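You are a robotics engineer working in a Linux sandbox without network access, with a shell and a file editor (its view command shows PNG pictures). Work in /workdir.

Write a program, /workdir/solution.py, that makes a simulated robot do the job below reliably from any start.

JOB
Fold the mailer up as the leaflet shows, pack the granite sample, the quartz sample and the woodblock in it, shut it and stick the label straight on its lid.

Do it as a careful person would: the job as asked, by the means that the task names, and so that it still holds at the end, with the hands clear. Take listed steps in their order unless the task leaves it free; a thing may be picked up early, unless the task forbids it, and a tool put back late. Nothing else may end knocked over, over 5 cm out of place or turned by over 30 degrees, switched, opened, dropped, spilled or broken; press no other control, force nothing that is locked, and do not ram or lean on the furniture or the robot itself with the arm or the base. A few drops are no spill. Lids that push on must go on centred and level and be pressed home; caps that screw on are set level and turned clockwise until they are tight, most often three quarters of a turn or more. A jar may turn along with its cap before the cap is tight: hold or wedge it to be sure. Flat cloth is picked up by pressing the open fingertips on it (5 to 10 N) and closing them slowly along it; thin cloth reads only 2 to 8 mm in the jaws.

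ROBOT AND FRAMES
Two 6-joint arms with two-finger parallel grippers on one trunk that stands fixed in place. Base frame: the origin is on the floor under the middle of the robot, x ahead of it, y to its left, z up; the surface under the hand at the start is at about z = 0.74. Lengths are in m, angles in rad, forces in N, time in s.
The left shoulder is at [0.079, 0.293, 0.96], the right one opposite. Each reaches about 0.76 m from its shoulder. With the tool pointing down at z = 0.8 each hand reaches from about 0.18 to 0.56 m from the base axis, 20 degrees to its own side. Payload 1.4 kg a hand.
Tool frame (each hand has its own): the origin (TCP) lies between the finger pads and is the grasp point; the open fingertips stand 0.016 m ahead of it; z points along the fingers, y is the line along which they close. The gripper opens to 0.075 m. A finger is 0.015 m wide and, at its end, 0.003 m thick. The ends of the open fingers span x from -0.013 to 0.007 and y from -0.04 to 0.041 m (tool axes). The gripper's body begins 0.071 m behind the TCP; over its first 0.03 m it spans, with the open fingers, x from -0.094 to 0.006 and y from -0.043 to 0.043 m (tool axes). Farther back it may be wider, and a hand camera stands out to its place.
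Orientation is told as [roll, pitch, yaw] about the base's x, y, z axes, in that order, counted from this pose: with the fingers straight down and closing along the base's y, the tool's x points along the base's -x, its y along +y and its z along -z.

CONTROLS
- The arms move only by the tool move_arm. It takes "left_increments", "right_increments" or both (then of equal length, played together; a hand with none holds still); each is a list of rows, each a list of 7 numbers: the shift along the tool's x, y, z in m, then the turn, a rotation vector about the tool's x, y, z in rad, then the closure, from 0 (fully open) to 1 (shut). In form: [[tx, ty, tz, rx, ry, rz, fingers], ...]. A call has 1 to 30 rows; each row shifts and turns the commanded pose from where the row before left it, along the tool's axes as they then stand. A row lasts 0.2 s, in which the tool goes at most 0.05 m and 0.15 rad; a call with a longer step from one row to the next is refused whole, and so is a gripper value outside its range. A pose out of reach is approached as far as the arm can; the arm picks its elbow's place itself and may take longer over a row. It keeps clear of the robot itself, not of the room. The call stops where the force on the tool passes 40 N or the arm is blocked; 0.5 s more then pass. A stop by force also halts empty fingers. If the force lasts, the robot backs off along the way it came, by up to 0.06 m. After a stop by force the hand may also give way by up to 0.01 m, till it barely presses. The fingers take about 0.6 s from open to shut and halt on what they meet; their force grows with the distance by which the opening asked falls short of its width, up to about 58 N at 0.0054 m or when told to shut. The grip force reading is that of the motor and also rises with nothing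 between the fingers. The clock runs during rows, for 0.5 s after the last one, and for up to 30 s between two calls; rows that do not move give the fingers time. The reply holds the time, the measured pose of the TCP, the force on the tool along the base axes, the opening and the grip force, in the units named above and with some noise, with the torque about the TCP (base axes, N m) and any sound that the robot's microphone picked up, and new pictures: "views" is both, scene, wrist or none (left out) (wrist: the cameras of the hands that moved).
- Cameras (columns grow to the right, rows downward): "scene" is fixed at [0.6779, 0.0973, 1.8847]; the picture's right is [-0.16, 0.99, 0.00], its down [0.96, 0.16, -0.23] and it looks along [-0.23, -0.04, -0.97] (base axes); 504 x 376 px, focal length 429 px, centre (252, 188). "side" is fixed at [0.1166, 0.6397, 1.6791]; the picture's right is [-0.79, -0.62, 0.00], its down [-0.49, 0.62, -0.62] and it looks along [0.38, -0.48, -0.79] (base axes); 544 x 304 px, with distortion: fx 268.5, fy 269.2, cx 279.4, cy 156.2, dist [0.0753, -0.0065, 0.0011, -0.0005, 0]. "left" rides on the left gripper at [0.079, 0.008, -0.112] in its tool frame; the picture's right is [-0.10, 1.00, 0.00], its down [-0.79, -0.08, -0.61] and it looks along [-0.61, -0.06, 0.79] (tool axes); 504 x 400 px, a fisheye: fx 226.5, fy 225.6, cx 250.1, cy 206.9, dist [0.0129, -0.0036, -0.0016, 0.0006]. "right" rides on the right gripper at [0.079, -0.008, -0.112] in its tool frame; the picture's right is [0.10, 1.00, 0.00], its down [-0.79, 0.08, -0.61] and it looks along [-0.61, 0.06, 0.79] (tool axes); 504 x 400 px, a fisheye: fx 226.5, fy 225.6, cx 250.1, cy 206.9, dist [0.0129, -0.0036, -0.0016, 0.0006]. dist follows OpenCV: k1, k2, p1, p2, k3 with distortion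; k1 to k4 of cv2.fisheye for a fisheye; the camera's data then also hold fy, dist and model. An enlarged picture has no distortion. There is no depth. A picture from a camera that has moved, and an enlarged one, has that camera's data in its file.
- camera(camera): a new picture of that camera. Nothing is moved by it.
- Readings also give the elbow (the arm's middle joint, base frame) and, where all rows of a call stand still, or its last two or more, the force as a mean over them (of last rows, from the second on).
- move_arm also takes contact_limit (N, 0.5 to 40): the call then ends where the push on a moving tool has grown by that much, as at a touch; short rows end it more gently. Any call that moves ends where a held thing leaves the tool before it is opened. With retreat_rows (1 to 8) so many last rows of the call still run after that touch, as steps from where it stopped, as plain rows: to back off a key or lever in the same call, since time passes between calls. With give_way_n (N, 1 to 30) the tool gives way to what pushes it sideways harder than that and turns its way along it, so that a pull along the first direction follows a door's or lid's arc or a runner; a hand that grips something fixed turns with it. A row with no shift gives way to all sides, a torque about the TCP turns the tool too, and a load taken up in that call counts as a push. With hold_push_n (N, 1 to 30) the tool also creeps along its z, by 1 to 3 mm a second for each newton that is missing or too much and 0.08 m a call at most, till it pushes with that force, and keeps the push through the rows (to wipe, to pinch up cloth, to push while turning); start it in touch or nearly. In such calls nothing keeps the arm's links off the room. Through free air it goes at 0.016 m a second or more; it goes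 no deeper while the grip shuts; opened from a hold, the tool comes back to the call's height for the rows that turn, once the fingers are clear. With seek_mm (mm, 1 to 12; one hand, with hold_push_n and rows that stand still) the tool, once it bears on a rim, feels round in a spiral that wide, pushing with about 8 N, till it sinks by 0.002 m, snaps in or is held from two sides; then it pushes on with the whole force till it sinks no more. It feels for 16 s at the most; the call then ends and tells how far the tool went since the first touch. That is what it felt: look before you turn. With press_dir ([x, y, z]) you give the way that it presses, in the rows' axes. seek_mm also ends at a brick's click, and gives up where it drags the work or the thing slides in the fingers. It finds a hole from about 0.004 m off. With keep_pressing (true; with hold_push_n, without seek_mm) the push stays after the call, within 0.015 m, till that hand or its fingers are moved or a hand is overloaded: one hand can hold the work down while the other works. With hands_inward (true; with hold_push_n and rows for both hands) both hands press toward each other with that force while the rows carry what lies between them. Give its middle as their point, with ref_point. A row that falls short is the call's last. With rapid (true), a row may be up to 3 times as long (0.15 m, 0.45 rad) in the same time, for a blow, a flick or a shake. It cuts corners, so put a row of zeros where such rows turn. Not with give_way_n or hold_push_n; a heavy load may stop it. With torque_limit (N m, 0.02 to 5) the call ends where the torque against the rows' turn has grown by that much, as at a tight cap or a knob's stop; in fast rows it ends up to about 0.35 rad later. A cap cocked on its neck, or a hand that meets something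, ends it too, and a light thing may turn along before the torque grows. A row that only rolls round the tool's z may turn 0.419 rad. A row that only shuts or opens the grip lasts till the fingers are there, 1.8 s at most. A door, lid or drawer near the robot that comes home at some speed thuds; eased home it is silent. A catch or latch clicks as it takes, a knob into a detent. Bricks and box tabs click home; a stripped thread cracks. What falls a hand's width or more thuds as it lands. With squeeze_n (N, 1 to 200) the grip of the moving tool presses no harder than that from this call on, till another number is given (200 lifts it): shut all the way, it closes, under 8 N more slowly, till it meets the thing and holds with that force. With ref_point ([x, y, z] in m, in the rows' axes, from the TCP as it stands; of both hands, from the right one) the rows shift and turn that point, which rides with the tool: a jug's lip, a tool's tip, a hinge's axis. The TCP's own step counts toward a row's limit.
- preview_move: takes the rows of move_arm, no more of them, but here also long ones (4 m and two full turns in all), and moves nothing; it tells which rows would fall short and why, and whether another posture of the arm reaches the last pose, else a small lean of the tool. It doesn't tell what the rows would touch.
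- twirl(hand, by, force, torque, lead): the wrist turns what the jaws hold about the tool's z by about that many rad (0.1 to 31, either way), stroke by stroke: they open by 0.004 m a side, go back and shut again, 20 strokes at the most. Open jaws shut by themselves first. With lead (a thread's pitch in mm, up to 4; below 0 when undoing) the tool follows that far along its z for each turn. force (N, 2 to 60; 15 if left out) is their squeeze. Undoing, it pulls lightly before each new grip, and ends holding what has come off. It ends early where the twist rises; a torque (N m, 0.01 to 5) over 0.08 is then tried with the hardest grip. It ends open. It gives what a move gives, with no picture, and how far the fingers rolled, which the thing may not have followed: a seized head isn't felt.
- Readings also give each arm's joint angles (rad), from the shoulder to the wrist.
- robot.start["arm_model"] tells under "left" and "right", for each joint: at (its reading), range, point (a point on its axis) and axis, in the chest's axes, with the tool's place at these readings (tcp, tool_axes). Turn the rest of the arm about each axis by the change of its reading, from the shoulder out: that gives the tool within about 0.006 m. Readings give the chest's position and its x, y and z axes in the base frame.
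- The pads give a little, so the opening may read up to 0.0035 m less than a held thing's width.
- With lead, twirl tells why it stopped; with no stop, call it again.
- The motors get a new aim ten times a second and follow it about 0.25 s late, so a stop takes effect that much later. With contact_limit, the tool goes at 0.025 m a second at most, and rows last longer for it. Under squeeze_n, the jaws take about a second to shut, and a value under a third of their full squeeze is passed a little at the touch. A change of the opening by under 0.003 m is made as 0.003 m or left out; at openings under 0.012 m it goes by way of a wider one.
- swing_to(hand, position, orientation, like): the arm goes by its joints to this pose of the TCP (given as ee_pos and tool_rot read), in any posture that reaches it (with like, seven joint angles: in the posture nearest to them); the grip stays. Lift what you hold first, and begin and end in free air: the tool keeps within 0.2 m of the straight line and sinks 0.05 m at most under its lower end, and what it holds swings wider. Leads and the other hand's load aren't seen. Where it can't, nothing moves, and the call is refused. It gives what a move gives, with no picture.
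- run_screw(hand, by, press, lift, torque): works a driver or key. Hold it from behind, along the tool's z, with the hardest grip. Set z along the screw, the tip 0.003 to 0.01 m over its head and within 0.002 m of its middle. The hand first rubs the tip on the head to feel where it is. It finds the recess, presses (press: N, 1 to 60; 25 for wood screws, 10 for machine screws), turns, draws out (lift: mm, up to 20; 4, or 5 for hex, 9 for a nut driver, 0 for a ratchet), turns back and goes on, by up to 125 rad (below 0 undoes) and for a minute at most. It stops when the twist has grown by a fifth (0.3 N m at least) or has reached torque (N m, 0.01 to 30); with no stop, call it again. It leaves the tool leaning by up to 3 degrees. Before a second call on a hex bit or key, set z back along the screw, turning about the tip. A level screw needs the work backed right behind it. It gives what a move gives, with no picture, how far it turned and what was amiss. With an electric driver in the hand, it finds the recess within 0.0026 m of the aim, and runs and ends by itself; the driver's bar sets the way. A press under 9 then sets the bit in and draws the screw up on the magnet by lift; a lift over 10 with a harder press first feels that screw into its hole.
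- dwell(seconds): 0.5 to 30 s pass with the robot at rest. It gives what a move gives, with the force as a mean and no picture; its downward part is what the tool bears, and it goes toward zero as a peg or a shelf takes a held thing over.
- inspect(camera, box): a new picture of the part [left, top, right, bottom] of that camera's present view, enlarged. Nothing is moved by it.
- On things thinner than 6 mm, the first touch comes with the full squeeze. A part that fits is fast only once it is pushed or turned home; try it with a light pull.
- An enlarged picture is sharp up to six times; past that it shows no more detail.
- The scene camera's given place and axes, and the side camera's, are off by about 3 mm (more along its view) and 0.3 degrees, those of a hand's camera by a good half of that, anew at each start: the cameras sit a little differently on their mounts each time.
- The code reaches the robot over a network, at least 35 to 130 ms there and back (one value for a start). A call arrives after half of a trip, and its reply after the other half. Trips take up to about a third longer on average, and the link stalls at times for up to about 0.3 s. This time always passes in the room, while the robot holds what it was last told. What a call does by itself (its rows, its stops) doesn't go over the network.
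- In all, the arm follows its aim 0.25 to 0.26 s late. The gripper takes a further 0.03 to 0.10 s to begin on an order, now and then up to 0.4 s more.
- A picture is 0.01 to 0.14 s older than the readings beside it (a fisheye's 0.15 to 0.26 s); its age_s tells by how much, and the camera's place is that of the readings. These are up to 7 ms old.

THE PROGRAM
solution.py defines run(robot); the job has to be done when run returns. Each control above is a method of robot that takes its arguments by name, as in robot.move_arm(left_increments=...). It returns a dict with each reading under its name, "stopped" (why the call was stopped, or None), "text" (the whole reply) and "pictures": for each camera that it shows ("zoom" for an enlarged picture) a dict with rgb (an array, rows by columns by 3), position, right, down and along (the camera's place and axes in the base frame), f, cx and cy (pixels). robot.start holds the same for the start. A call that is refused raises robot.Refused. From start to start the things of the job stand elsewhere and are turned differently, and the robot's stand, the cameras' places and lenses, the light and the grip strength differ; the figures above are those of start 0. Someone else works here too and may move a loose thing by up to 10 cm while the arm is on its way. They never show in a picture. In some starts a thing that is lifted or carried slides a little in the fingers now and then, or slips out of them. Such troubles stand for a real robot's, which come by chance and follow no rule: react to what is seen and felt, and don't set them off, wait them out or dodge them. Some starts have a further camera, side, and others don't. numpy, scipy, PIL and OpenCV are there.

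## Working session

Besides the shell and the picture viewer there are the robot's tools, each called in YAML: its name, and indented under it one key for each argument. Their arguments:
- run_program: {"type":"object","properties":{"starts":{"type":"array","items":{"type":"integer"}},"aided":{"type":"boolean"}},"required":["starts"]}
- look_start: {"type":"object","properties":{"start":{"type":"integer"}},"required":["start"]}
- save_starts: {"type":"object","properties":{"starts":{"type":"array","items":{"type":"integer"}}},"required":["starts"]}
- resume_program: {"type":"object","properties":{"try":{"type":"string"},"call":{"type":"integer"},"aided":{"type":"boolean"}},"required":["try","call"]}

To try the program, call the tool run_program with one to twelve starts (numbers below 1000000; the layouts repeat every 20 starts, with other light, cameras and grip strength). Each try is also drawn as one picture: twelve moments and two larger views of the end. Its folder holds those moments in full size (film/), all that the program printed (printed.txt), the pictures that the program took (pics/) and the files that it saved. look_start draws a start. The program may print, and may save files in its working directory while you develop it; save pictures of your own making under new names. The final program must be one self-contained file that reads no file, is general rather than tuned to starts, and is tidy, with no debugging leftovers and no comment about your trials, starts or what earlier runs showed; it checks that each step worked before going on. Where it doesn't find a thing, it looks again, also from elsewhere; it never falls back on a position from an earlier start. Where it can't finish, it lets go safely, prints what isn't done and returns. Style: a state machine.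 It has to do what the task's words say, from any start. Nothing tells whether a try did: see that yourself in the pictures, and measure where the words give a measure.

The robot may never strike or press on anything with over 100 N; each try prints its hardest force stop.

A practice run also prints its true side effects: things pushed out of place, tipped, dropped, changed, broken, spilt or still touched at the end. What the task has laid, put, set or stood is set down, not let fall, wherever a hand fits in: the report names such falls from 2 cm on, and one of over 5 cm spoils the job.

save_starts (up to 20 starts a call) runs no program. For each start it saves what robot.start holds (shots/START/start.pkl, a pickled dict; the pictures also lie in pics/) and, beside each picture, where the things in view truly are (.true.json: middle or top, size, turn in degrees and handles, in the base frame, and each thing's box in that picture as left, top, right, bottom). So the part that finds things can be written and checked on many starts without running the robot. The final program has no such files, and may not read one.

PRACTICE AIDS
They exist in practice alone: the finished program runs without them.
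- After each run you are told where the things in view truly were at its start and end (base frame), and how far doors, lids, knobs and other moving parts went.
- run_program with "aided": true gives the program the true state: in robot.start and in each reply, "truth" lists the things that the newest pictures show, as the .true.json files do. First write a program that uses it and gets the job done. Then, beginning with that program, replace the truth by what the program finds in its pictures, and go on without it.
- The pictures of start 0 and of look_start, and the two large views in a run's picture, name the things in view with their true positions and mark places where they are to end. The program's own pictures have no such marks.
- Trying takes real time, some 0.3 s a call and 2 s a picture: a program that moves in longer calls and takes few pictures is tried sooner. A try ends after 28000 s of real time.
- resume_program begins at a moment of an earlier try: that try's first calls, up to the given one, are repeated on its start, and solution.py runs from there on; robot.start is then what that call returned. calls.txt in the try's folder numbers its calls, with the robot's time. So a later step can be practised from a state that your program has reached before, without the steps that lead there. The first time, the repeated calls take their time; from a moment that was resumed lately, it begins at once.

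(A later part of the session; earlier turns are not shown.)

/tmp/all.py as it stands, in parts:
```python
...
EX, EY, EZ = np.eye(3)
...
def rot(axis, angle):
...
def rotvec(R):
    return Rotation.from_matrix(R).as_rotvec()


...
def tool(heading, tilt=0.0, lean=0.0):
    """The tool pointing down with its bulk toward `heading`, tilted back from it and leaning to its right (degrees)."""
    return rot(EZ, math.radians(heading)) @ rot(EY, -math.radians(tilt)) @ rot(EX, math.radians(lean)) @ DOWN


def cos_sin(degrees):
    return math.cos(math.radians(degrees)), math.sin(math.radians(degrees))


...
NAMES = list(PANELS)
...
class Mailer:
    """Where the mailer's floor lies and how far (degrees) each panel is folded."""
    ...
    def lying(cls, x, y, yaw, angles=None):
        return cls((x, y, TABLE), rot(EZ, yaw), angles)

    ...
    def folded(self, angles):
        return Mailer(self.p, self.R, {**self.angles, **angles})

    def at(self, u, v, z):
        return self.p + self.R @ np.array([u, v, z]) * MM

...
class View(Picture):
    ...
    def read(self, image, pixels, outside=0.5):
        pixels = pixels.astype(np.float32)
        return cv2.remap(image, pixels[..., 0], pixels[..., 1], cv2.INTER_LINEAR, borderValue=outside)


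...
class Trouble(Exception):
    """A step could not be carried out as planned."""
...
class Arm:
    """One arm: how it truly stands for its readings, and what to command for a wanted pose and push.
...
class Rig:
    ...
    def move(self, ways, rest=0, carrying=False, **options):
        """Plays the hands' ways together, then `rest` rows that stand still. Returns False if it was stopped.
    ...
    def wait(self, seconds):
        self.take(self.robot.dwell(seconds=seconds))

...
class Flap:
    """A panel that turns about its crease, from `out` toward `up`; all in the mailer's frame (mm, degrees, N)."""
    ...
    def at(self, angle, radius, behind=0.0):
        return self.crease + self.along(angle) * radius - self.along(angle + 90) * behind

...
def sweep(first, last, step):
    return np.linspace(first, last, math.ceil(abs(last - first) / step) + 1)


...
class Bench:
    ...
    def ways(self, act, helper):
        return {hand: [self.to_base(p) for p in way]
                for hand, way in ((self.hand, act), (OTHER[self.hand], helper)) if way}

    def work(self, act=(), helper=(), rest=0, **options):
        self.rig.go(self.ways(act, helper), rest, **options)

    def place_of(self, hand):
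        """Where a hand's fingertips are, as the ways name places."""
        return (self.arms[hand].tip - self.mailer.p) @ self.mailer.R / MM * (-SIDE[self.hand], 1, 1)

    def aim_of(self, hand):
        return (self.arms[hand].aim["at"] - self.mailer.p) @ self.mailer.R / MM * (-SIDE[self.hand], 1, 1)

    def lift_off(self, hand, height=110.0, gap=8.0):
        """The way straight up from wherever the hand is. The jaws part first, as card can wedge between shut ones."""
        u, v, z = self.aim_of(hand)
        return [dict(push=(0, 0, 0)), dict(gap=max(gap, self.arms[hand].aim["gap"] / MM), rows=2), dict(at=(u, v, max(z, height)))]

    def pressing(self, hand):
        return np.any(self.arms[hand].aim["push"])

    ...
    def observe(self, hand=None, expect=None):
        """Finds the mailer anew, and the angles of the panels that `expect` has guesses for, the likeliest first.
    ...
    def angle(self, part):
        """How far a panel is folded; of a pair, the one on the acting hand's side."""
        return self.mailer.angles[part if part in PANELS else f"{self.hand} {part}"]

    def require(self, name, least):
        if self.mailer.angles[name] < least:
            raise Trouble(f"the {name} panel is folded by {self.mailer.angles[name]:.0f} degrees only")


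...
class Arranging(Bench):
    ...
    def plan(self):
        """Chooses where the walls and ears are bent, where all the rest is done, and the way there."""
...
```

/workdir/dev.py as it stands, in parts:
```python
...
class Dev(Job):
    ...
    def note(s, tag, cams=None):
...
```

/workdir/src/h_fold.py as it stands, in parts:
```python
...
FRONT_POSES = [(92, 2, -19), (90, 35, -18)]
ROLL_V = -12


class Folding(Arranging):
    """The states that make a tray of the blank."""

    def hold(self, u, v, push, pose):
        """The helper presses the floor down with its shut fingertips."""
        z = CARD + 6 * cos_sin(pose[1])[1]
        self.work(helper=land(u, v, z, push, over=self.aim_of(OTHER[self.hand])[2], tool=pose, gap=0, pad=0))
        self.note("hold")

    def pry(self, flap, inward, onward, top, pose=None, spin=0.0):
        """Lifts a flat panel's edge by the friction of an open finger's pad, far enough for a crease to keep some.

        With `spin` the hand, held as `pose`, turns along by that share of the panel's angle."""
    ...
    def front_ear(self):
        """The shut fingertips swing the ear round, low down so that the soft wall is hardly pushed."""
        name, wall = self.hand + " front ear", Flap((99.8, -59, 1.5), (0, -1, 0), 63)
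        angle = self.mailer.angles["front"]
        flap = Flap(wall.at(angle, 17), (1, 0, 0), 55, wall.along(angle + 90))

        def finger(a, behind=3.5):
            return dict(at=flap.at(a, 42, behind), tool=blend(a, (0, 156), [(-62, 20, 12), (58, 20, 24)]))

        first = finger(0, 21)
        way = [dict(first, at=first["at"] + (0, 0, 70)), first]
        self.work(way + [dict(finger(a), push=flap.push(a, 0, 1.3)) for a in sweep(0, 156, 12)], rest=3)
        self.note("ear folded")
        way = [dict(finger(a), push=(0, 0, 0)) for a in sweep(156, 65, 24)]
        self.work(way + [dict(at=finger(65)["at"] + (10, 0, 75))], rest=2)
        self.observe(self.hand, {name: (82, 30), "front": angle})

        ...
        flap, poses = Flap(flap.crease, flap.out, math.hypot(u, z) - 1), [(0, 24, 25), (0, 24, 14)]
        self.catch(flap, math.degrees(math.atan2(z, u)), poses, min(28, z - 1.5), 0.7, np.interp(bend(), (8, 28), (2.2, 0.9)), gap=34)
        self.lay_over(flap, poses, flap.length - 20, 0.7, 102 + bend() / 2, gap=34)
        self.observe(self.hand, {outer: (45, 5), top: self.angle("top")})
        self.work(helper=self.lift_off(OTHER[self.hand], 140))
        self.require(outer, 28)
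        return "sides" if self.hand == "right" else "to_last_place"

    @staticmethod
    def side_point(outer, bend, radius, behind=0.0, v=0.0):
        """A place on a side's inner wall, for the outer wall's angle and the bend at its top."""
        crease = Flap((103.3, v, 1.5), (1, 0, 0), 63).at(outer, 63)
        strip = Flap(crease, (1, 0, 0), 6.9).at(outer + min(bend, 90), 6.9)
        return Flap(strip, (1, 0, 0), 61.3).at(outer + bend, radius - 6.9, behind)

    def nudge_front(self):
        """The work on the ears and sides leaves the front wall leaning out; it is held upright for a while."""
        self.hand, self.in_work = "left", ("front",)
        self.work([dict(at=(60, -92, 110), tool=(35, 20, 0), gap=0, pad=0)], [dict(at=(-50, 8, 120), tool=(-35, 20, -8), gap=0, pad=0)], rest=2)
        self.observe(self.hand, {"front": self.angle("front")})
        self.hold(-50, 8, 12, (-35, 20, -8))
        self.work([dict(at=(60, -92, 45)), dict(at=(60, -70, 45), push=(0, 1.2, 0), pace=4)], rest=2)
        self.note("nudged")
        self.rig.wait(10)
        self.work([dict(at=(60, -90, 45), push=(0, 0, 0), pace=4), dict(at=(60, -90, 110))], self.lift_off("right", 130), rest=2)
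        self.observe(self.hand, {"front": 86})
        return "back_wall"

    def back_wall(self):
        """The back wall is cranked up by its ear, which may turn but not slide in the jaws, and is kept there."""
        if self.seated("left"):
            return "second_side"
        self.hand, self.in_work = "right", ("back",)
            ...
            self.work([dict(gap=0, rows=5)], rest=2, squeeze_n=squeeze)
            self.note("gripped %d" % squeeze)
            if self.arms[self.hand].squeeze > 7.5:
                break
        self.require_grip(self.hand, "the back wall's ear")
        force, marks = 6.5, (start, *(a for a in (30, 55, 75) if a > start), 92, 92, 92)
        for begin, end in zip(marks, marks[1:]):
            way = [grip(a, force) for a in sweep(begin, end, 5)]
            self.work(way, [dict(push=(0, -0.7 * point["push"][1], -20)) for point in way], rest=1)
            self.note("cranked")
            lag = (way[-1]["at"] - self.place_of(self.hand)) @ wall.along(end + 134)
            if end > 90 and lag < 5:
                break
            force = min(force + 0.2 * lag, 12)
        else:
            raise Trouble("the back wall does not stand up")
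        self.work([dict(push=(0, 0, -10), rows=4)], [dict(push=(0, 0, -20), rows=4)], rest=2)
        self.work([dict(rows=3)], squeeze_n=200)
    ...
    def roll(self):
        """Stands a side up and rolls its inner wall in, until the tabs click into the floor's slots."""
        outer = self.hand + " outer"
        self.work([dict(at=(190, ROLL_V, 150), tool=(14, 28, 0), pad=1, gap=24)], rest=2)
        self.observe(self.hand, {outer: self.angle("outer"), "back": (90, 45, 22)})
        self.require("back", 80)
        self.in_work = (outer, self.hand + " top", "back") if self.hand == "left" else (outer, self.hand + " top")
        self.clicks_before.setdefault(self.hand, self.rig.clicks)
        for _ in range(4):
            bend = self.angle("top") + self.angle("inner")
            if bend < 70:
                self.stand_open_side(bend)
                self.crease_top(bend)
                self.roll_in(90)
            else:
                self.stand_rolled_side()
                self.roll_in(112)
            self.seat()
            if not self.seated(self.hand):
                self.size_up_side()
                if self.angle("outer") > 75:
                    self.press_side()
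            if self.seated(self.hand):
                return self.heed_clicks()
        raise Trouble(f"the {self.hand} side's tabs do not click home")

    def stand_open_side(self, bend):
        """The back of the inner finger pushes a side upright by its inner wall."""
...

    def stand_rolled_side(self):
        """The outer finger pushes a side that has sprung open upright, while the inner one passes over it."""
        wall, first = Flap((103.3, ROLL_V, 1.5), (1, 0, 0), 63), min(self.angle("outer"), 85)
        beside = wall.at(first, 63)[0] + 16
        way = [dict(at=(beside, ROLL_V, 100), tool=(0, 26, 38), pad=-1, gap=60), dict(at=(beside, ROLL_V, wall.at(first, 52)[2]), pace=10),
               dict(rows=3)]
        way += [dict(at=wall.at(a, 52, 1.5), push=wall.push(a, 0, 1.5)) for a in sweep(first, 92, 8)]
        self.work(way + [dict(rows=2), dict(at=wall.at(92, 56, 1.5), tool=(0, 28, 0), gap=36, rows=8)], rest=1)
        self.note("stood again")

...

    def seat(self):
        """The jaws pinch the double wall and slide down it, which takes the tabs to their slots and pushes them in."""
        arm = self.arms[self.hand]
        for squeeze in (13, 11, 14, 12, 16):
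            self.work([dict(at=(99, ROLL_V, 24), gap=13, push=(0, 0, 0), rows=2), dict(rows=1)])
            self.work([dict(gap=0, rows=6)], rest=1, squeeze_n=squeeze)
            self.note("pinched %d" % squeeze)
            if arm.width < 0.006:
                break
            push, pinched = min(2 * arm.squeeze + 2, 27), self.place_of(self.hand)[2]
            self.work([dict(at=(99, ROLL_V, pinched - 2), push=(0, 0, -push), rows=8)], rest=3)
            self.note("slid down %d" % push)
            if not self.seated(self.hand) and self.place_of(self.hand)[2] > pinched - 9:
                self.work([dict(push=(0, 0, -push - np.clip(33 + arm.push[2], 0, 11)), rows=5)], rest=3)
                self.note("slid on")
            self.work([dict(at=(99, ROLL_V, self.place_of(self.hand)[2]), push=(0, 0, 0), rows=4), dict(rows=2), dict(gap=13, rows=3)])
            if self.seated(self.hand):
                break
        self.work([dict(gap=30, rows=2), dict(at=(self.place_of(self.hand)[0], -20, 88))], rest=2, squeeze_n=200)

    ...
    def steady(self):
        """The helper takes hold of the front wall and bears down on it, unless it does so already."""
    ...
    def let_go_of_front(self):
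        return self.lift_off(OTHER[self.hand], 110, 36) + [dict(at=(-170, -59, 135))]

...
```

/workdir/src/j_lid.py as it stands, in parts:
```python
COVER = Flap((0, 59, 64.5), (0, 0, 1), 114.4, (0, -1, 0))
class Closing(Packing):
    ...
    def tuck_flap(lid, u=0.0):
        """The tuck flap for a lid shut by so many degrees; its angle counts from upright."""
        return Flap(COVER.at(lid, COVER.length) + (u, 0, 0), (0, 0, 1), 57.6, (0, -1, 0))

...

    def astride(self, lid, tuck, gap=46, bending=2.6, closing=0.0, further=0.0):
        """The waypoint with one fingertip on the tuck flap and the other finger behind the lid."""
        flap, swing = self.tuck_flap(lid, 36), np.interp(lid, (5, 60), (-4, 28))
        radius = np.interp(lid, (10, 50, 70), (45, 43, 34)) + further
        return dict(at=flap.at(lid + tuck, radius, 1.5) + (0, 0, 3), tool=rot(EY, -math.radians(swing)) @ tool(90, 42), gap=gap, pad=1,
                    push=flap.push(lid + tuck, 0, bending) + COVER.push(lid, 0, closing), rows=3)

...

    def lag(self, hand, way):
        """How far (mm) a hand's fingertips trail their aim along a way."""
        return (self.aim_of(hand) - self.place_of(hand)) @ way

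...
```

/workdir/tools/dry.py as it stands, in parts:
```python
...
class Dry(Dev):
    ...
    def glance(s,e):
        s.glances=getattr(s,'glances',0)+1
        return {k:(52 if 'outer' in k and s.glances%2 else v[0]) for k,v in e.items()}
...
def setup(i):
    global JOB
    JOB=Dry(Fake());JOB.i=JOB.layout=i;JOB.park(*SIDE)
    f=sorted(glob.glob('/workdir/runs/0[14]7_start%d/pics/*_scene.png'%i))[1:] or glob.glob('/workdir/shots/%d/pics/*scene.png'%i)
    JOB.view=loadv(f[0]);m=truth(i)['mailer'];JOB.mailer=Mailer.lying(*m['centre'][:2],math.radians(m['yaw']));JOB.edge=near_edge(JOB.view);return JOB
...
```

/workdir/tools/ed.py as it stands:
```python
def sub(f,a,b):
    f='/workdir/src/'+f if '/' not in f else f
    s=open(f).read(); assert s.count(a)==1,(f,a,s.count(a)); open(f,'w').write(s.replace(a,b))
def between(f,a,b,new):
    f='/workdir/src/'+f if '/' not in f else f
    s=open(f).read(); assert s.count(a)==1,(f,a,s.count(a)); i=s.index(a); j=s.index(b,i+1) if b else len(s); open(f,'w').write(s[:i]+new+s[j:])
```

View /workdir/view/a.png

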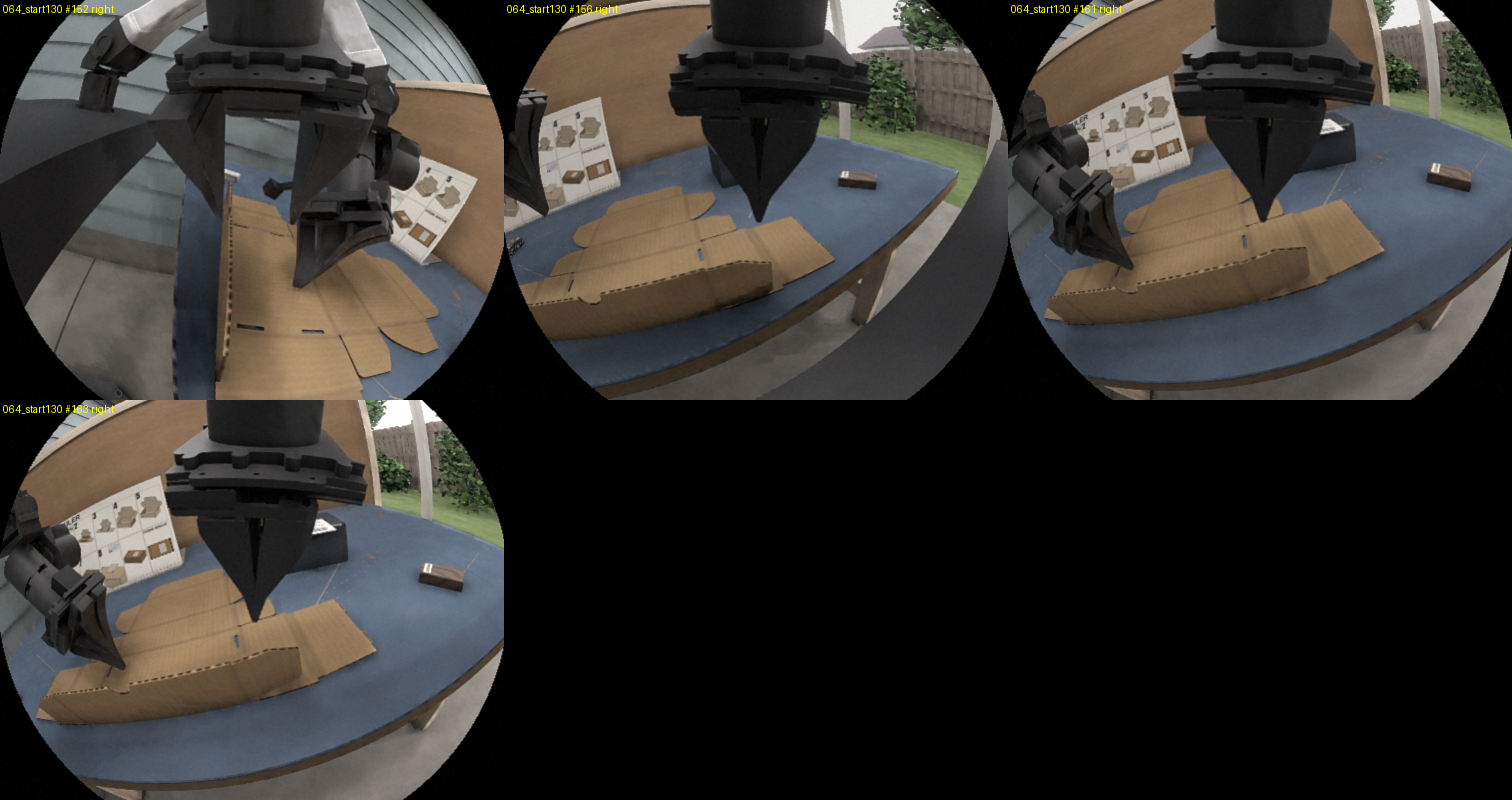

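```bash
cd /workdir; cp -r src old/src_ctx19; cat tools/ed.py; cat tools/build.py; cat /tmp/sh.py; cat tools/dry.py; grep -n "def tool" -A8 src/a_kin.py; cat src/k_label.py
```

```text
def sub(f,a,b):
    f='/workdir/src/'+f if '/' not in f else f
    s=open(f).read(); assert s.count(a)==1,(f,a,s.count(a)); open(f,'w').write(s.replace(a,b))
def between(f,a,b,new):
    f='/workdir/src/'+f if '/' not in f else f
    s=open(f).read(); assert s.count(a)==1,(f,a,s.count(a)); i=s.index(a); j=s.index(b,i+1) if b else len(s); open(f,'w').write(s[:i]+new+s[j:])
"""build.py [stop=STATE] [cheat=0] [state pkl files...] -> solution.py (dev build)"""
import sys,glob,base64,os
opt=dict(a.split('=',1) for a in sys.argv[1:] if '=' in a)
src=''.join(open(f).read() for f in sorted(glob.glob('/workdir/src/[a-y]_*.py')))
saved=[base64.b64encode(open(a,'rb').read()).decode() for a in sys.argv[1:] if '=' not in a]
src+='\n\nSTART=%r\nSTOP=%r\nCHEAT=%s\nRETRY=%s\nSAVED=%r\n'%(opt.get('start'),opt.get('stop','-'),opt.get('cheat','0'),opt.get('retry','1'),saved)+open('/workdir/dev.py').read()
if os.path.exists('/workdir/over.py'): src+='\n'+open('/workdir/over.py').read()
open('/workdir/solution.py','w').write(src)
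import sys
sys.argv=['x']
exec(open('/workdir/tools/dry.py').read().split("if __name__==")[0])
LIM.update({'m':6,'h':45,'b':25,'c':20}); STRIDE=1
oa=Dry.astride
def astride(s,lid,tuck,*a,**k):
    s.mailer=s.mailer.folded({'lid':lid,'tuck':tuck}); return oa(s,lid,tuck,*a,**k)
Dry.astride=astride
for x,y,a,T in [(0.395,0.06,-90,True),(0.415,0.10,-86,False),(0.385,-0.02,-93,False),(0.42,0.03,-84,False)]:
    TOUCH=T
    job=setup(14);job.plan();print('--',x,y,a)
    ang=dict.fromkeys(NAMES[1:],89.5);ang.update({'lid':-4,'tuck':58,'left wing':94,'right wing':94})
    job.mailer=Mailer.lying(x,y,math.radians(a),ang);job.hand='right'
    job.steady()
    try: job.shut()
    except Trouble as e: print('TROUBLE',e)
"""dry.py LAYOUTS [stop=STATE] [touch=1] [times=1] : runs states without physics, reports tight spots"""
import sys,os,pickle,functools,warnings,inspect as _i
warnings.simplefilter('ignore')
os.makedirs('/tmp/dry',exist_ok=True);os.chdir('/tmp/dry')
exec(compile(open('/workdir/solution.py').read(),'solution.py','exec'));exec(open('/workdir/tools/body.py').read())
@functools.lru_cache(None)
def cloud(w): return hand_cloud(w*0.001)
def gaps(st):
    C={};B={};out={}
    for h,(p,R,w) in st.items():
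        C[h]=cloud(int(round(w*200))*5)@R.T+p;q=solve_arm(h,p,R);out['m'+h[0]]=margin(h,p,R)*1000/17.45
        B[h]=arm_balls(h,q)
        if getattr(JOB,'feeder',None): out['feed'+h[0]]=min(b.distance(C[h]).min() for b in JOB.feeder[:1 if hasattr(JOB,'spin') else 2])*1000
        out['cam'+h[0]]=(C[h][-12:,2].min()-0.74)*1000
        allp=np.r_[np.c_[C[h],np.zeros(len(C[h]))],B[h][8:]]
        out['body'+h[0]]=min(TRUNK.distance(skin_at(p,R,w)).min(),(TRUNK.distance(B[h][8:,:3])-B[h][8:,3]).min())*1000
    d=cKDTree(C['left']).query(C['right'],distance_upper_bound=0.06)[0].min()
    for a,b in (('left','right'),('right','left')):
        d=min(d,(cKDTree(C[a]).query(B[b][:,:3])[0]-B[b][:,3]).min())
    d=min(d,(np.linalg.norm(B['left'][:,None,:3]-B['right'][None,:,:3],axis=2)-B['left'][:,None,3]-B['right'][None,:,3]).min())
    out['hh']=d*1000
    return out
_g=np.stack(np.meshgrid(np.arange(-240,240,3.),np.arange(-122,295,3.)),-1).reshape(-1,2);_n=panel_at(_g)
GRID={n:np.r_[_g[_n==i],RIM_PLACE[RIM_PANEL==i]] for i,n in enumerate(NAMES)}
def hand_depth(pts,p,R,w):
    """rough signed distance (mm) of points to the hand"""
    x,y,z=((pts-p)@R).T;h=TIP-z;ay=np.abs(y)
    x0,t=np.interp(h,FINGER[:,0],FINGER[:,1]),np.interp(h,FINGER[:,0],FINGER[:,2])
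    fin=np.max([-h,h-0.08,(x0-x)*0.72,x-0.007,w/2-ay,ay-w/2-t],0)
    body=np.max([0.071-h+0.009,h-0.105,-0.096-x,x-0.007,ay-0.043],0)
    cyl=np.max([0.1-h,h-0.21,np.hypot(x+0.044,y)-0.031],0)
    cam=np.max([np.abs(x-0.088)-0.016,ay-0.019,np.abs(h-0.138)-0.016],0)
    rod=np.max([np.abs(x-0.035)-0.05,ay-0.006,np.abs(h-0.138)-0.006],0)
    return np.min([fin,body,cyl,cam,rod],0)*1000
def touching(m,h,p,R,w,lim=3):
    out={}
    q=solve_arm(h,p,R);B=arm_balls(h,q)[8:] if q is not None else np.zeros((0,4))
    for n,(Rn,pn) in m.frames().items():
        pts=pn+GRID[n]@Rn[:,:2].T*MM;d=hand_depth(pts,p,R,w).min()-1.5
        if len(B) and pts[:,2].max()>0.85: d=min(d,(np.linalg.norm(pts[:,None]-B[:,:3],axis=2)-B[:,3]).min()*1000)
        if d<lim and (pts[:,2].max()>0.75 or d<-3): out[h[0]+':'+abbr(n)]=d
    return out
class Fake:
    class Refused(Exception): pass
    def __init__(s):
        s.start=pickle.load(open('/workdir/shots/2/start.pkl','rb'));s.start['dry']=1
    def dwell(s,**k): return dict(JOB.arms['left'].reading|{k:v for k,v in JOB.arms['right'].reading.items() if k.startswith('right')},text='',t=JOB.tap.t+k.get('seconds',0))
    camera=inspect=dwell
def dry_move(s,ways,rest=0,**opt):
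    aims={h:s.arms[h].steps(w) for h,w in ways.items()};n=max(map(len,aims.values()))+rest
    plans={h:s.arms[h].commands(a+a[-1:]*(n-len(a))) for h,a in aims.items()};worst={}
    def keep(d,i):
        for k,v in d.items():
            if v<worst.get(k,(999,))[0]: worst[k]=(v,i)
    for i in range(n):
        for h in ways:
            a=s.arms[h];a.commanded,a.drag,a.aim=plans[h][i]
        if i%STRIDE and i<n-1: continue
        keep({k:v for k,v in gaps({h:(*a.commanded,a.aim['gap']) for h,a in s.arms.items()}).items() if k[:3]!='cam'},i)
        keep({k+('' if k[:3]=='cam' else "'"):v for k,v in gaps({h:(*a.tcp(a.aim),a.aim['gap']) for h,a in s.arms.items()}).items()},i)
        for h in ways:
            if JOB.mailer and TOUCH: keep(touching(JOB.mailer,h,*s.arms[h].tcp(s.arms[h].aim),s.arms[h].aim['gap']),i)
    for h,a in s.arms.items():
        p,R=a.tcp(a.aim);q=solve_arm(h,p,R);P,A,_,_=chain(h,q);q=q+FLEX*(np.cross(A,p-P)@a.aim['push']);p,R=chain(h,q)[2:]
        a.reading={**a.reading,h+'_joint angles':np.insert(q,2,0),h+'_width':0.04 if abs(a.aim['gap']-0.03)<1e-6 else a.aim['gap'],h+'_ee_pos':p,h+'_wrist_force':-a.aim['push'],h+'_tool_rot':Rotation.from_matrix(R@DOWN).as_euler('xyz')}
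    JOB.tap.t+=0.2*n+0.7;s.clicks+=1
    lim=LIM
    bad=' '.join('%s=%.0f@%d'%(k,v,i) for k,(v,i) in worst.items() if (TOUCH if ':' in k else v<lim[k[0]]))
    fr=[f for f in _i.stack() if f.filename=='solution.py' and f.function not in ('go','work','move','run')]
    if bad: print('  ','<'.join('%s:%d'%(f.function,f.lineno) for f in fr[:2]),JOB.hand[0],'n=%d'%n,bad)
    return True
Rig.move=dry_move;STRIDE=2;TOUCH=False;LIM={'m':1,'c':10,'b':4,'h':8,'f':8}
def truth(i):
    return {e['name']:e for f in glob.glob(f'/workdir/shots/{i}/pics/*.true.json') for e in json.load(open(f))['things']}
import glob,json
from PIL import Image
def loadv(f):
    d=json.load(open(f[:-4]+'.json'));d['rgb']=np.array(Image.open(f).convert('RGB'));return View(d)
class Dry(Dev):
    def look_over(s,around=None,half=0): s.park(*SIDE);return [s.view,s.view]
    def take_stock(s):
        s.park(*SIDE)
        if not hasattr(s,'ground'):
            t=truth(s.i);P=lambda e:np.r_[e['centre'][:2],math.radians(e['yaw']+90)]
            s.blocks=[P(e) for n,e in t.items() if n.endswith('sample') or n=='woodblock'];s.label=P(t['label']);s.feeder=feeder_boxes(s.label)
            s.taken=bulky(table_map(s.view,strangeness(s.view,s.mailer,s.feeder),LOW,HIGH,CELL));s.taken[:round(0.55/CELL)]=False;s.taken[:25]=True
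            s.ground=Ground(s.taken,[b.corners for b in s.feeder])
    def sight_block(s,h,b): return b
    def require_grip(s,h,w): pass
    def look_in_tray(s): pass
    def glance(s,e):
        s.glances=getattr(s,'glances',0)+1
        return {k:(52 if 'outer' in k and s.glances%2 else v[0]) for k,v in e.items()}
    def seat(s):
        s.mute=True;c=s.rig.clicks;s.seats=getattr(s,'seats',0)+1;s.seated=lambda h:False
        super().seat();del s.seated;s.rig.clicks=c+1
        if s.seats%2: s.clicks_before[s.hand]=1e9
        else: s.clicks_before[s.hand]=0
    def drag(s,b,g): super().drag(b,g);s.blocks=[g if x is b else x for x in s.blocks]
    def pick(s,h,b): r=super().pick(h,b);s.blocks=s.others(b);return r
def setup(i):
    global JOB
    JOB=Dry(Fake());JOB.i=JOB.layout=i;JOB.park(*SIDE)
    f=sorted(glob.glob('/workdir/runs/0[14]7_start%d/pics/*_scene.png'%i))[1:] or glob.glob('/workdir/shots/%d/pics/*scene.png'%i)
    JOB.view=loadv(f[0]);m=truth(i)['mailer'];JOB.mailer=Mailer.lying(*m['centre'][:2],math.radians(m['yaw']));JOB.edge=near_edge(JOB.view);return JOB
if __name__=='__main__':
    a=sys.argv[1:];opt=dict(x.split('=') for x in a if '=' in x);TOUCH='touch' in opt
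    for i in [int(x) for x in a if x.isdigit()]:
        job=setup(i);state='plan';print('--',i);ts=[]
        try:
            while state and state!=opt.get('stop') and len(ts)<40:
                t=job.tap.t;name=state;state=getattr(job,state)();ts.append('%s %.0f'%(name,job.tap.t-t))
        except Trouble as e: print('TROUBLE',state,e)
        print(', '.join(ts) if 'times' in opt else '',int(job.tap.t))
55:def tool(heading, tilt=0.0, lean=0.0):
56-    """The tool pointing down with its bulk toward `heading`, tilted back from it and leaning to its right (degrees)."""
57-    return rot(EZ, math.radians(heading)) @ rot(EY, -math.radians(tilt)) @ rot(EX, math.radians(lean)) @ DOWN
58-
59-
60-def cos_sin(degrees):
61-    return math.cos(math.radians(degrees)), math.sin(math.radians(degrees))
62-
63-


LABEL_BERTH = 22
PINCHED = 14


def pincers(heading, pitch, spin):
    """The tool pointing so many degrees below level, jaws one above the other, and turned by `spin` in their plane."""
    return tool(heading, 90 - pitch) @ rot(EZ, -math.pi / 2) @ rot(EY, math.radians(spin))


class Labelling(Closing):
    """The states that take the label and stick it on."""

    def label_grip(self, label):
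        """The pitch at the feeder, the spin and the pitch over the lid that leave the arm most room."""
        arm, ahead = self.arms["right"], ahead_of(label)
        edge = np.r_[label[:2], LABEL_LEVEL] - 0.04 * ahead
        boxes = [Box((0.6, 0, 0), (1, 2, 0.2), TABLE - 0.2), feeder_boxes(label + 0.012 * ahead)[0]]

        def room(places, heading, spin):
            return max((min(0.02, *(arm.leeway(dict(at=at, tool=pincers(heading, pitch, spin), pad=1, gap=0.02), boxes)
                                    for at in places)) - 2e-4 * pitch, pitch) for pitch in range(25, 61, 5))

        options = []
        for spin in range(-30, 31, 10):
            taking = room([edge + 0.014 * (ahead - EZ), edge - 0.012 * (ahead + EZ), edge + 0.05 * EZ], math.degrees(label[2]), spin)
            laying = room([self.mailer.at(LABEL_BERTH, v, z) for v, z in ((-10, 115), (-25, 68), (-55, 72))],
                          math.degrees(self.mailer.yaw) + 90, spin)
            options.append((min(taking[0], laying[0]) + 0.3 * (taking[0] + laying[0]) - 1e-4 * abs(spin), taking[1], spin, laying[1]))
        return max(options)[1:]

    def take_label(self):
        self.hand = "right"
        self.take_stock()
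        arm, label = self.arms["right"], fit_label(self.look_over(np.r_[self.label[:2], LABEL_LEVEL], 0.11)[1], self.label)[0]
        pitch, self.spin, self.pitch = self.label_grip(label)
        ahead = ahead_of(label)
        edge = np.r_[label[:2], LABEL_LEVEL] - 0.04 * ahead
        below = PINCHED * math.tan(math.radians(pitch)) + 2
        pose = pincers(math.degrees(label[2]), pitch, self.spin)

        def place(depth, height):
            return edge + (depth * ahead + height * EZ) * MM

        gap = min((below + 12) / cos_sin(pitch)[0], 70)
        self.rig.go({"right": [dict(at=place(-30, 50), tool=pose, gap=gap * MM, pad=1)]}, rest=2)
        seen, clearness = fit_label(self.rig.look("right"), label)
        self.note("label seen %s %.2f" % ((seen - label) * (1000, 1000, 57.3), clearness), ("label",))
        if clearness < 0.3 or np.linalg.norm(seen[:2] - label[:2]) > 0.015:
            raise Trouble("the label is no longer where it was")
        self.rig.go({"right": [dict(at=place(-12, 30)), dict(at=place(-12, -below), pace=0.012)]}, rest=2)
        self.note("before %s %s %s" % (pitch, self.spin, self.pitch), ("right", "label"))
        edge -= arm.tip - arm.aim["at"]
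        self.rig.go({"right": [dict(at=place(PINCHED, -below), pace=0.005)]}, rest=2)
        self.note("under", ("right", "label"))
        self.rig.go({"right": [dict(at=place(PINCHED - 1, 0), gap=0.0, rows=8)]}, rest=3, squeeze_n=200)
        self.note("pinched", ("right", "label"))
        self.rig.go({"right": [dict(at=place(PINCHED + 2, 20), pace=0.005)]}, rest=1)
        self.note("peeling", ("right", "label"))
        self.rig.go({"right": [dict(at=place(PINCHED + 14, 50), pace=0.006), dict(at=place(PINCHED + 14, 85), pace=0.01)]}, rest=2)
        self.note("peeled %.2f" % (arm.width * 1000), ("right", "label"))
        self.label = label
        return "lay_label"

    def sight_label(self, v, z):
        """The label as the scene camera finds it on or over the lid: u, v and turn in the mailer's frame, and how clearly."""
        expected = self.mailer.at(LABEL_BERTH, v, z)
        heading = self.mailer.yaw + math.pi / 2
        seen, clearness = fit_label(self.rig.overview(expected, 0.13), np.r_[expected[:2], heading], expected[2])
        place = *((seen - self.mailer.p)[:2] @ self.mailer.R[:2, :2] / MM), math.degrees(seen[2] - heading)
        self.note("label sighted %s %.2f" % (np.array(place), clearness), ("scene",))
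        return (*place, clearness)

    def label_left_behind(self):
        """How clearly a label shows on the feeder."""
        return fit_label(self.rig.overview(np.r_[self.label[:2], LABEL_LEVEL], 0.11), self.label)[1]

    def lay_label(self):
        self.hand = "right"
        free, pose = 80 - PINCHED, pincers(0, self.pitch, self.spin)

        def tips(angle, above=0.0):
            c, s = cos_sin(angle)
            return np.array([LABEL_BERTH, 42 - free * c, 66 + free * s + above])

        self.work([dict(at=tips(self.pitch, 50), tool=pose, pace=15), dict(at=tips(self.pitch, 15), pace=10)], rest=2)
        self.observe("right")
        carried, behind = self.sight_label(*(tips(self.pitch, 15)[1:] + (42, 81)) / 2)[3], self.label_left_behind()
        self.note("left behind %.2f" % behind)
        if carried < 0.3 and behind > 0.65:
            raise Trouble("the label has stayed on the feeder")
        miss = self.place_of("right") - self.aim_of("right")
        self.work([dict(at=tips(self.pitch, 0) - miss, pace=4), dict(at=tips(self.pitch - 12) - miss, pace=4)], rest=2)
        self.note("touched", ("right", "side"))
        self.work([dict(at=tips(a) - miss) for a in sweep(self.pitch - 12, 5, 3)], rest=2)
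        self.note("laid", ("right", "side", "scene"))
        self.work(helper=[dict(at=(-40, 25, 130), tool=(-78, 31, -18), gap=0, pad=0)])
        self.press_on("left", (LABEL_BERTH, 24, 68), 6, (-78, 31, -18))
        self.note("held", ("right", "left", "side"))
        self.work([dict(gap=8, rows=3)], rest=1)
        self.note("opened", ("right", "side"))
        self.work([dict(at=tips(5) - miss + (0, -30, 0), pace=4)], rest=1)
        self.note("withdrawn", ("right", "side"))
        self.work([dict(at=(90, -60, 130))], self.lift_off("left", 100), rest=1)
        return "rub"

    def rub(self):
        """The label is rubbed down in three strokes, from the end that already sticks."""
        self.hand, pose = "right", (20, 38, 0)
        self.work([dict(at=(70, -10, 120), tool=pose, gap=0, pad=0)], [dict(at=(-72, 0, 100), tool=(-30, 30, -25))])
        self.press_on("left", (-72, 0, 67), 16, (-30, 30, -25))
        for u in LABEL_BERTH + np.array([0, 19, -17]):
            self.press_on("right", (u, 42, 69), 3, pose)
            u, v, z = self.aim_of("right")
            self.work([dict(push=(0, -1.5, -3)), dict(at=(u, v - 97, z - 1), pace=7)], [dict(push=(0, 2.5, -16))], rest=1)
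            self.note("rubbed")
            self.work(self.lift_off("right", 88), [dict(push=(0, 0, -16))])
        self.park(*SIDE)
        return "check"

    def check(self):
        self.observe(expect={"lid": (91, 65)})
        self.require("lid", 80)
        u, v, turn, clearness = self.sight_label(0, 66)
        self.note("end", ("side", "scene"))
        if clearness < 0.5 or abs(turn) > 8 or math.hypot(u - LABEL_BERTH, v) > 18:
            raise Trouble("the label does not sit straight in its place")
```

```bash
cd /workdir; python3 - <<'E'
exec(open('tools/ed.py').read())
f='h_fold.py'
sub(f,'''ROLL_V = -12

''','''ROLL_V = -12


def leaning(lean):
    """The hand across a side's wall, leaning outward so that the inner fingertip is the higher one."""
    return rot(EX, math.radians(lean)) @ tool(0, 28)


def straddling(u, z, height, inward, down):
    """The waypoint with the inner fingertip at (u, z) and the outer one at a height on the upright side's outer face."""
    across, rise = 104.8 - u, z - height
    return dict(at=(u, ROLL_V, z), pad=1, gap=math.hypot(across, rise), tool=leaning(math.degrees(math.atan2(rise, across))),
                push=(-inward, 0, -down), rows=3)

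''')
sub(f,'''            if bend < 70:
                self.stand_open_side(bend)
                self.crease_top(bend)
                self.roll_in(90)
            else:
                self.stand_rolled_side()
                self.roll_in(112)
            self.seat()
''','''            if bend < 85:
                self.stand_open_side(bend)
                self.tip_inner_wall(bend)
            else:
                self.stand_rolled_side()
            self.crease_top()
            self.roll_in()
            self.seat()
''')
between(f,'    def stand_rolled_side(self):','    def seat(self):','''    def tip_inner_wall(self, start):
        """The fingertip slides down the inner wall toward its crease and tips it in, while the other sinks outside."""
        end, way = max(start + 15, 64), []
        for bend in sweep(start, end, 5):
            radius, (c, s) = np.interp(bend, (start, start + 15), (52, 28)), cos_sin(bend)
            force = np.interp(radius, (28, 58), (3.2, 1.6))
            way.append(dict(at=self.side_point(90, bend, radius, 3, ROLL_V), tool=leaning(np.interp(bend, (start, end), (0, 40))),
                            push=(-force * c, 0, -force * s - 1.2 * (bend > start)), rows=2))
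        self.work(way)
        self.note("tipped")

    def stand_rolled_side(self):
        """The outer finger pushes a side that has sprung open upright, while the inner one passes over it."""
        wall, first = Flap((103.3, ROLL_V, 1.5), (1, 0, 0), 63), min(self.angle("outer"), 85)
        beside = wall.at(first, 63)[0] + 16
        way = [dict(at=(beside, ROLL_V, 100), tool=leaning(40), pad=-1, gap=60),
               dict(at=(beside, ROLL_V, wall.at(first, 50)[2]), pace=10), dict(rows=3)]
        self.work(way + [dict(at=wall.at(a, 50, 1.5), push=wall.push(a, 0, 2)) for a in sweep(first, 90, 8)], rest=2)
        self.note("stood again")

    def crease_top(self):
        """The tabs only go home if the crease at the outer wall's top has lost its spring. So one fingertip keeps
        the wall upright and the other presses the inner wall down close to that crease for a while."""
        self.work([dict(straddling(85, 73, 50, 2.5, 3), rows=6)], rest=1)
        self.note("embraced")
        self.work([dict(straddling(87, 62.5, 44, 2.5, 7), rows=5)], rest=1)
        self.note("creasing")
        self.rig.wait(8)
        self.note("creased")

    def roll_in(self):
        """The inner fingertip folds the inner wall down and draws it toward the outer one."""
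        self.work([straddling(*point) for point in ((76, 61, 44, 2, 4), (72, 50, 40, 2, 4))])
        self.note("rolling")
        self.work([straddling(*point) for point in ((72, 38, 33, 1.5, 3.5), (78, 26, 25, 1, 3), (86, 22, 22, 0.5, 2))]
                  + [dict(at=(98, ROLL_V, 22), pad=0, gap=16, push=(0, 0, 0), rows=2)], rest=1)
        self.note("rolled")

''')
sub(f,'''        self.note("ear folded")
''','''        self.note("ear folded")
        if np.linalg.norm(self.place_of(self.hand) - self.aim_of(self.hand)) > 25:
            raise Trouble(f"the {name} has jammed")
''')
sub(f,'''            self.work(way, [dict(push=(0, -0.7 * point["push"][1], -20)) for point in way], rest=1)
''','''            self.rig.move(self.ways(way, [dict(push=(0, -0.7 * point["push"][1], -20)) for point in way]), rest=1)
''')
f='j_lid.py'
between(f,'    def astride(self','    def lag(self','''    @staticmethod
    def swung(angle):
        """The hand across the lid's edge, turned by so many degrees the way that the lid shuts."""
        return rot(EY, -math.radians(angle)) @ tool(90, 42)

    def on_tuck(self, lid, tuck, radius, force, swing=-4.0, gap=68):
        """The waypoint with one fingertip on the tuck flap and the other finger behind the lid."""
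        flap = self.tuck_flap(lid, 36)
        return dict(at=flap.at(lid + tuck, radius, 1.5) + (0, 0, 3), tool=self.swung(swing), gap=gap, pad=1,
                    push=flap.push(lid + tuck, 0, force), rows=3)

    def on_wedge(self, lid, closing):
        """The waypoint with the jaws square on the wedge that the lid and its bent tuck flap make."""
        return dict(at=self.tuck_flap(lid, 36).at(lid + 148, 34), tool=self.swung(lid - 30), gap=38, pad=0,
                    push=COVER.push(lid, 3, closing), rows=3)

''')
between(f,'    def lag(self',None,'''    def lid_in_jaws(self):
        """How far the lid has come, by where the jaws that hold it are."""
        _, v, z = self.place_of(self.hand) - COVER.crease
        return math.degrees(math.atan2(-v, z)) - 12

    def give_up_lid(self, why):
        """Lets the lid come back and takes the hand out of its way."""
        self.work([dict(push=(0, 0, 0), gap=72, rows=3),
                   dict(at=(36, min(self.aim_of(self.hand)[1] + 20, 10), 240), tool=self.swung(0), pace=15)], squeeze_n=200)
        raise Trouble(why)

    def bend_tuck_in(self, lid, tuck):
        """The fingertip lands on the tuck flap and pushes it down; the lid gives way a little meanwhile."""
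        for radius in (43, 35):
            first, force = self.on_tuck(lid, tuck, radius, 0), 125 / radius
            above = dict(first, at=first["at"] + (0, 0, 22))
            self.work([above], rest=2)
            miss = (self.place_of(self.hand) - self.aim_of(self.hand)) * (0, 1, 0)
            self.note("over", (self.hand, "side"))
            way = [first, dict(first, push=(0, 0, -2)), self.on_tuck(lid + 6, tuck + 13, radius, 0.85 * force)]
            way += [self.on_tuck(lid + shut, bent, radius, force, gap=gap)
                    for shut, bent, gap in ((5, max(90, tuck + 25), 66), (4, 102, 64), (3, 114, 62))]
            self.work([dict(point, at=point["at"] - miss) for point in way], rest=2)
            bent = self.glance({"lid": (lid + 4, lid + 19), "tuck": (114, 85, 55)})["tuck"]
            self.note("pushed %.0f" % bent, (self.hand, "side"))
            if bent > 78 and self.place_of(self.hand)[2] > self.aim_of(self.hand)[2] - 8:
                return self.on_tuck(lid + 4, 116, radius + 2, force + 0.4, lid - 26, 62)
            u, v, z = self.place_of(self.hand)
            self.work([dict(at=(u, v, z), push=(0, 0, 0), rows=2), dict(at=(u, above["at"][1] - 24, z), gap=75, pace=12),
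                       dict(at=above["at"] - (0, 24, 0), pace=12)])
        self.give_up_lid("the fingertip has slid off the tuck flap")

    def take_wedge(self, lid, tuck):
        """Bends the tuck flap in and grips it together with the lid."""
        self.work([self.bend_tuck_in(lid, tuck)], rest=1)
        self.note("swung", (self.hand, "side"))
        self.work([dict(self.on_wedge(lid + 6, 1), rows=6)], rest=2, squeeze_n=8)
        self.note("gripped %.0f" % self.lid_in_jaws(), (self.hand, "side"))

    def draw_lid_down(self, start):
        """The hand turns with the lid and draws it down until the tuck flap is inside, the harder the more it trails."""
        marks, extra = (*np.arange(start + 16, 57, 10), 62, 70, 72), 0.0
        for _ in range(2):
            for lid in marks:
                self.work([self.on_wedge(lid, np.interp(lid - start, (10, 35), (1.8, 2.8)) + extra)], rest=1)
                reached = self.lid_in_jaws()
                self.note("drawn %d to %.0f, %.1f" % (lid, reached, extra), (self.hand, "side") if 30 < lid <= 40 or lid in (62, 70) else None)
                if lid > 60 and reached > 66:
                    return
                extra = np.clip(extra + 0.12 * (lid - reached - 2), -1, 2.5)
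            self.work([self.on_wedge(a, 0) for a in (58, 46)], rest=2)
            marks, extra = (54, 62, 70, 72), min(extra, 1)
        self.give_up_lid("the tuck flap has come down on the front wall")

    def press_lid_home(self):
        """The finger behind the lid keeps it down while the other lets the tuck flap go, and then presses it home."""
        cover = Flap(COVER.crease + (36, 0, 0), COVER.out, COVER.length, COVER.up)
        self.work([dict(at=cover.at(70, 74, 4.5), tool=self.swung(30), pad=-1, gap=56, push=cover.push(70, 0, 3.6), rows=4),
                   dict(at=cover.at(75, 88, 4.5), tool=self.swung(11), gap=54, push=(0, -1, -3.2), rows=3),
                   dict(at=cover.at(81, 93, 4.5), tool=(90, 36, 0), gap=50, rows=3)], rest=1)
        self.note("opened", (self.hand, "side"))
        self.work([dict(at=cover.at(90, 95, 3), pace=5, push=(0, 0, -4)), dict(push=(0, 0, -8), rows=2)], rest=2)
        self.note("pressed", (self.hand, "side"))
        if abs(self.place_of(self.hand)[2] - 68) > 7:
            self.give_up_lid("the lid does not go home")
        self.work(self.lift_off("right", 130) + [dict(at=(130, -50, 130), tool=(60, 25, 0))], rest=2, squeeze_n=200)

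    def shut(self):
        """One hand keeps the tuck flap bent in while it brings the lid down."""
        self.hand, self.in_work = "right", ("lid", "tuck")
        self.work([dict(at=(130, -10, 235), tool=(70, 45, 0))], self.let_go_of_front() if self.pressing("left") else (), rest=2)
        self.observe(self.hand, {"lid": (self.angle("lid"), 15, 30, 55), "tuck": 60})
        lid = self.angle("lid")
        if lid > 45:
            raise Trouble("the lid hangs too low for its flap to be tucked in")
        self.take_wedge(lid, self.angle("tuck"))
        self.draw_lid_down(lid)
        self.press_lid_home()
        self.mailer = self.mailer.folded({"tuck": 88})
        self.observe(self.hand, {"lid": (91, 65, 45, 25)})
        self.note("shut", ("side", "scene"))
        self.require("lid", 84)
        return "take_label"
''')
E
python3 tools/build.py; cat > /tmp/sh.py <<'E'
import sys
sys.argv=['x']
exec(open('/workdir/tools/dry.py').read().split("if __name__==")[0])
LIM.update({'m':6,'h':45,'b':25,'c':20}); STRIDE=1
ow,ot=Dry.on_wedge,Dry.on_tuck
def on_wedge(s,lid,*a,**k):
    s.mailer=s.mailer.folded({'lid':lid,'tuck':116}); return ow(s,lid,*a,**k)
def on_tuck(s,lid,tuck,*a,**k):
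    s.mailer=s.mailer.folded({'lid':lid,'tuck':tuck}); return ot(s,lid,tuck,*a,**k)
Dry.on_wedge,Dry.on_tuck=on_wedge,on_tuck
oe=Arm.eased
def eased(s,aim):
    r=oe(s,aim); t=np.degrees(np.linalg.norm(rotvec(aim['tool'].T@r['tool'])))
    if t>0.5: print('eased %.0f'%t,end=' ')
    return r
Arm.eased=eased
for x,y,a,T in [(0.395,0.06,-90,True),(0.415,0.10,-86,False),(0.385,-0.02,-93,False),(0.42,0.03,-84,False),(0.38,0.10,-96,False)]:
    TOUCH=T
    job=setup(14);job.plan();print('--',x,y,a)
    ang=dict.fromkeys(NAMES[1:],89.5);ang.update({'lid':-4,'tuck':58,'left wing':94,'right wing':94})
    job.mailer=Mailer.lying(x,y,math.radians(a),ang);job.hand='right'
    job.steady()
    try: job.shut()
    except Trouble as e: print('TROUBLE',e)
E
python3 /tmp/sh.py
```

```text
-- 0.395 0.06 -90
   steady:1901 r n=11 l:fron=-2@8
   steady:1903 r n=3 l:fron=-2@0
   shut:2181 r n=19 l:fron=-2@0
   bend_tuck_in:2133<take_wedge:2145 r n=20 r:tuck=-0@17
eased 1 eased 3 eased 3    take_wedge:2145<shut:2186 r n=9 mr=5@7 mr'=3@7 r:tuck=-0@0
   take_wedge:2147<shut:2186 r n=8 mr=3@5 mr'=3@0 r:tuck=-3@5 r:lid=-3@5
   draw_lid_down:2155<shut:2187 r n=6 r:lid=-3@4 r:tuck=-4@1
   draw_lid_down:2155<shut:2187 r n=4 r:lid=-3@2 r:tuck=-3@0
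   draw_lid_down:2155<shut:2187 r n=4 r:lid=-3@2 r:tuck=-3@0
   draw_lid_down:2155<shut:2187 r n=4 r:lid=-3@2 r:tuck=-3@0
   draw_lid_down:2155<shut:2187 r n=4 r:lid=-3@2 r:tuck=-3@0
   draw_lid_down:2155<shut:2187 r n=4 r:lid=-3@2 r:tuck=-3@0
   draw_lid_down:2155<shut:2187 r n=4 r:lid=-3@2 r:tuck=-3@0
   press_lid_home:2168<shut:2188 r n=11 r:fron=-3@3 r:lid=-4@9 r:tuck=-1@0
   press_lid_home:2172<shut:2188 r n=8 r:lid=-7@3
   press_lid_home:2176<shut:2188 r n=14 r:lid=-7@0
-- 0.415 0.1 -86
eased 2 eased 5 eased 5 eased 5    bend_tuck_in:2127<take_wedge:2145 r n=14 mr=3@11 mr'=4@11
eased 1 eased 2 eased 3 eased 3 eased 3 eased 3 eased 1    bend_tuck_in:2133<take_wedge:2145 r n=21 mr=4@6 mr'=4@6
eased 1 eased 3 eased 6 eased 8 eased 11 eased 11 eased 11 eased 11    take_wedge:2145<shut:2186 r n=9 mr=4@4 mr'=4@4
eased 2 eased 3 eased 5 eased 7 eased 8 eased 10 eased 10 eased 10    take_wedge:2147<shut:2186 r n=8 mr=3@5 mr'=3@5
-- 0.385 -0.02 -93
-- 0.42 0.03 -84
eased 2 eased 2 eased 2    bend_tuck_in:2127<take_wedge:2145 r n=13 mr=3@10 mr'=3@10
   bend_tuck_in:2133<take_wedge:2145 r n=20 mr=5@0 mr'=5@0
eased 1 eased 3 eased 5 eased 8 eased 11 eased 13 eased 13    take_wedge:2145<shut:2186 r n=9 mr=5@4 mr'=3@4
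eased 2 eased 3 eased 5 eased 6 eased 8 eased 10 eased 10 eased 10    take_wedge:2147<shut:2186 r n=8 mr=3@3 mr'=3@3
   draw_lid_down:2155<shut:2187 r n=4 mr=6@0
-- 0.38 0.1 -96
```

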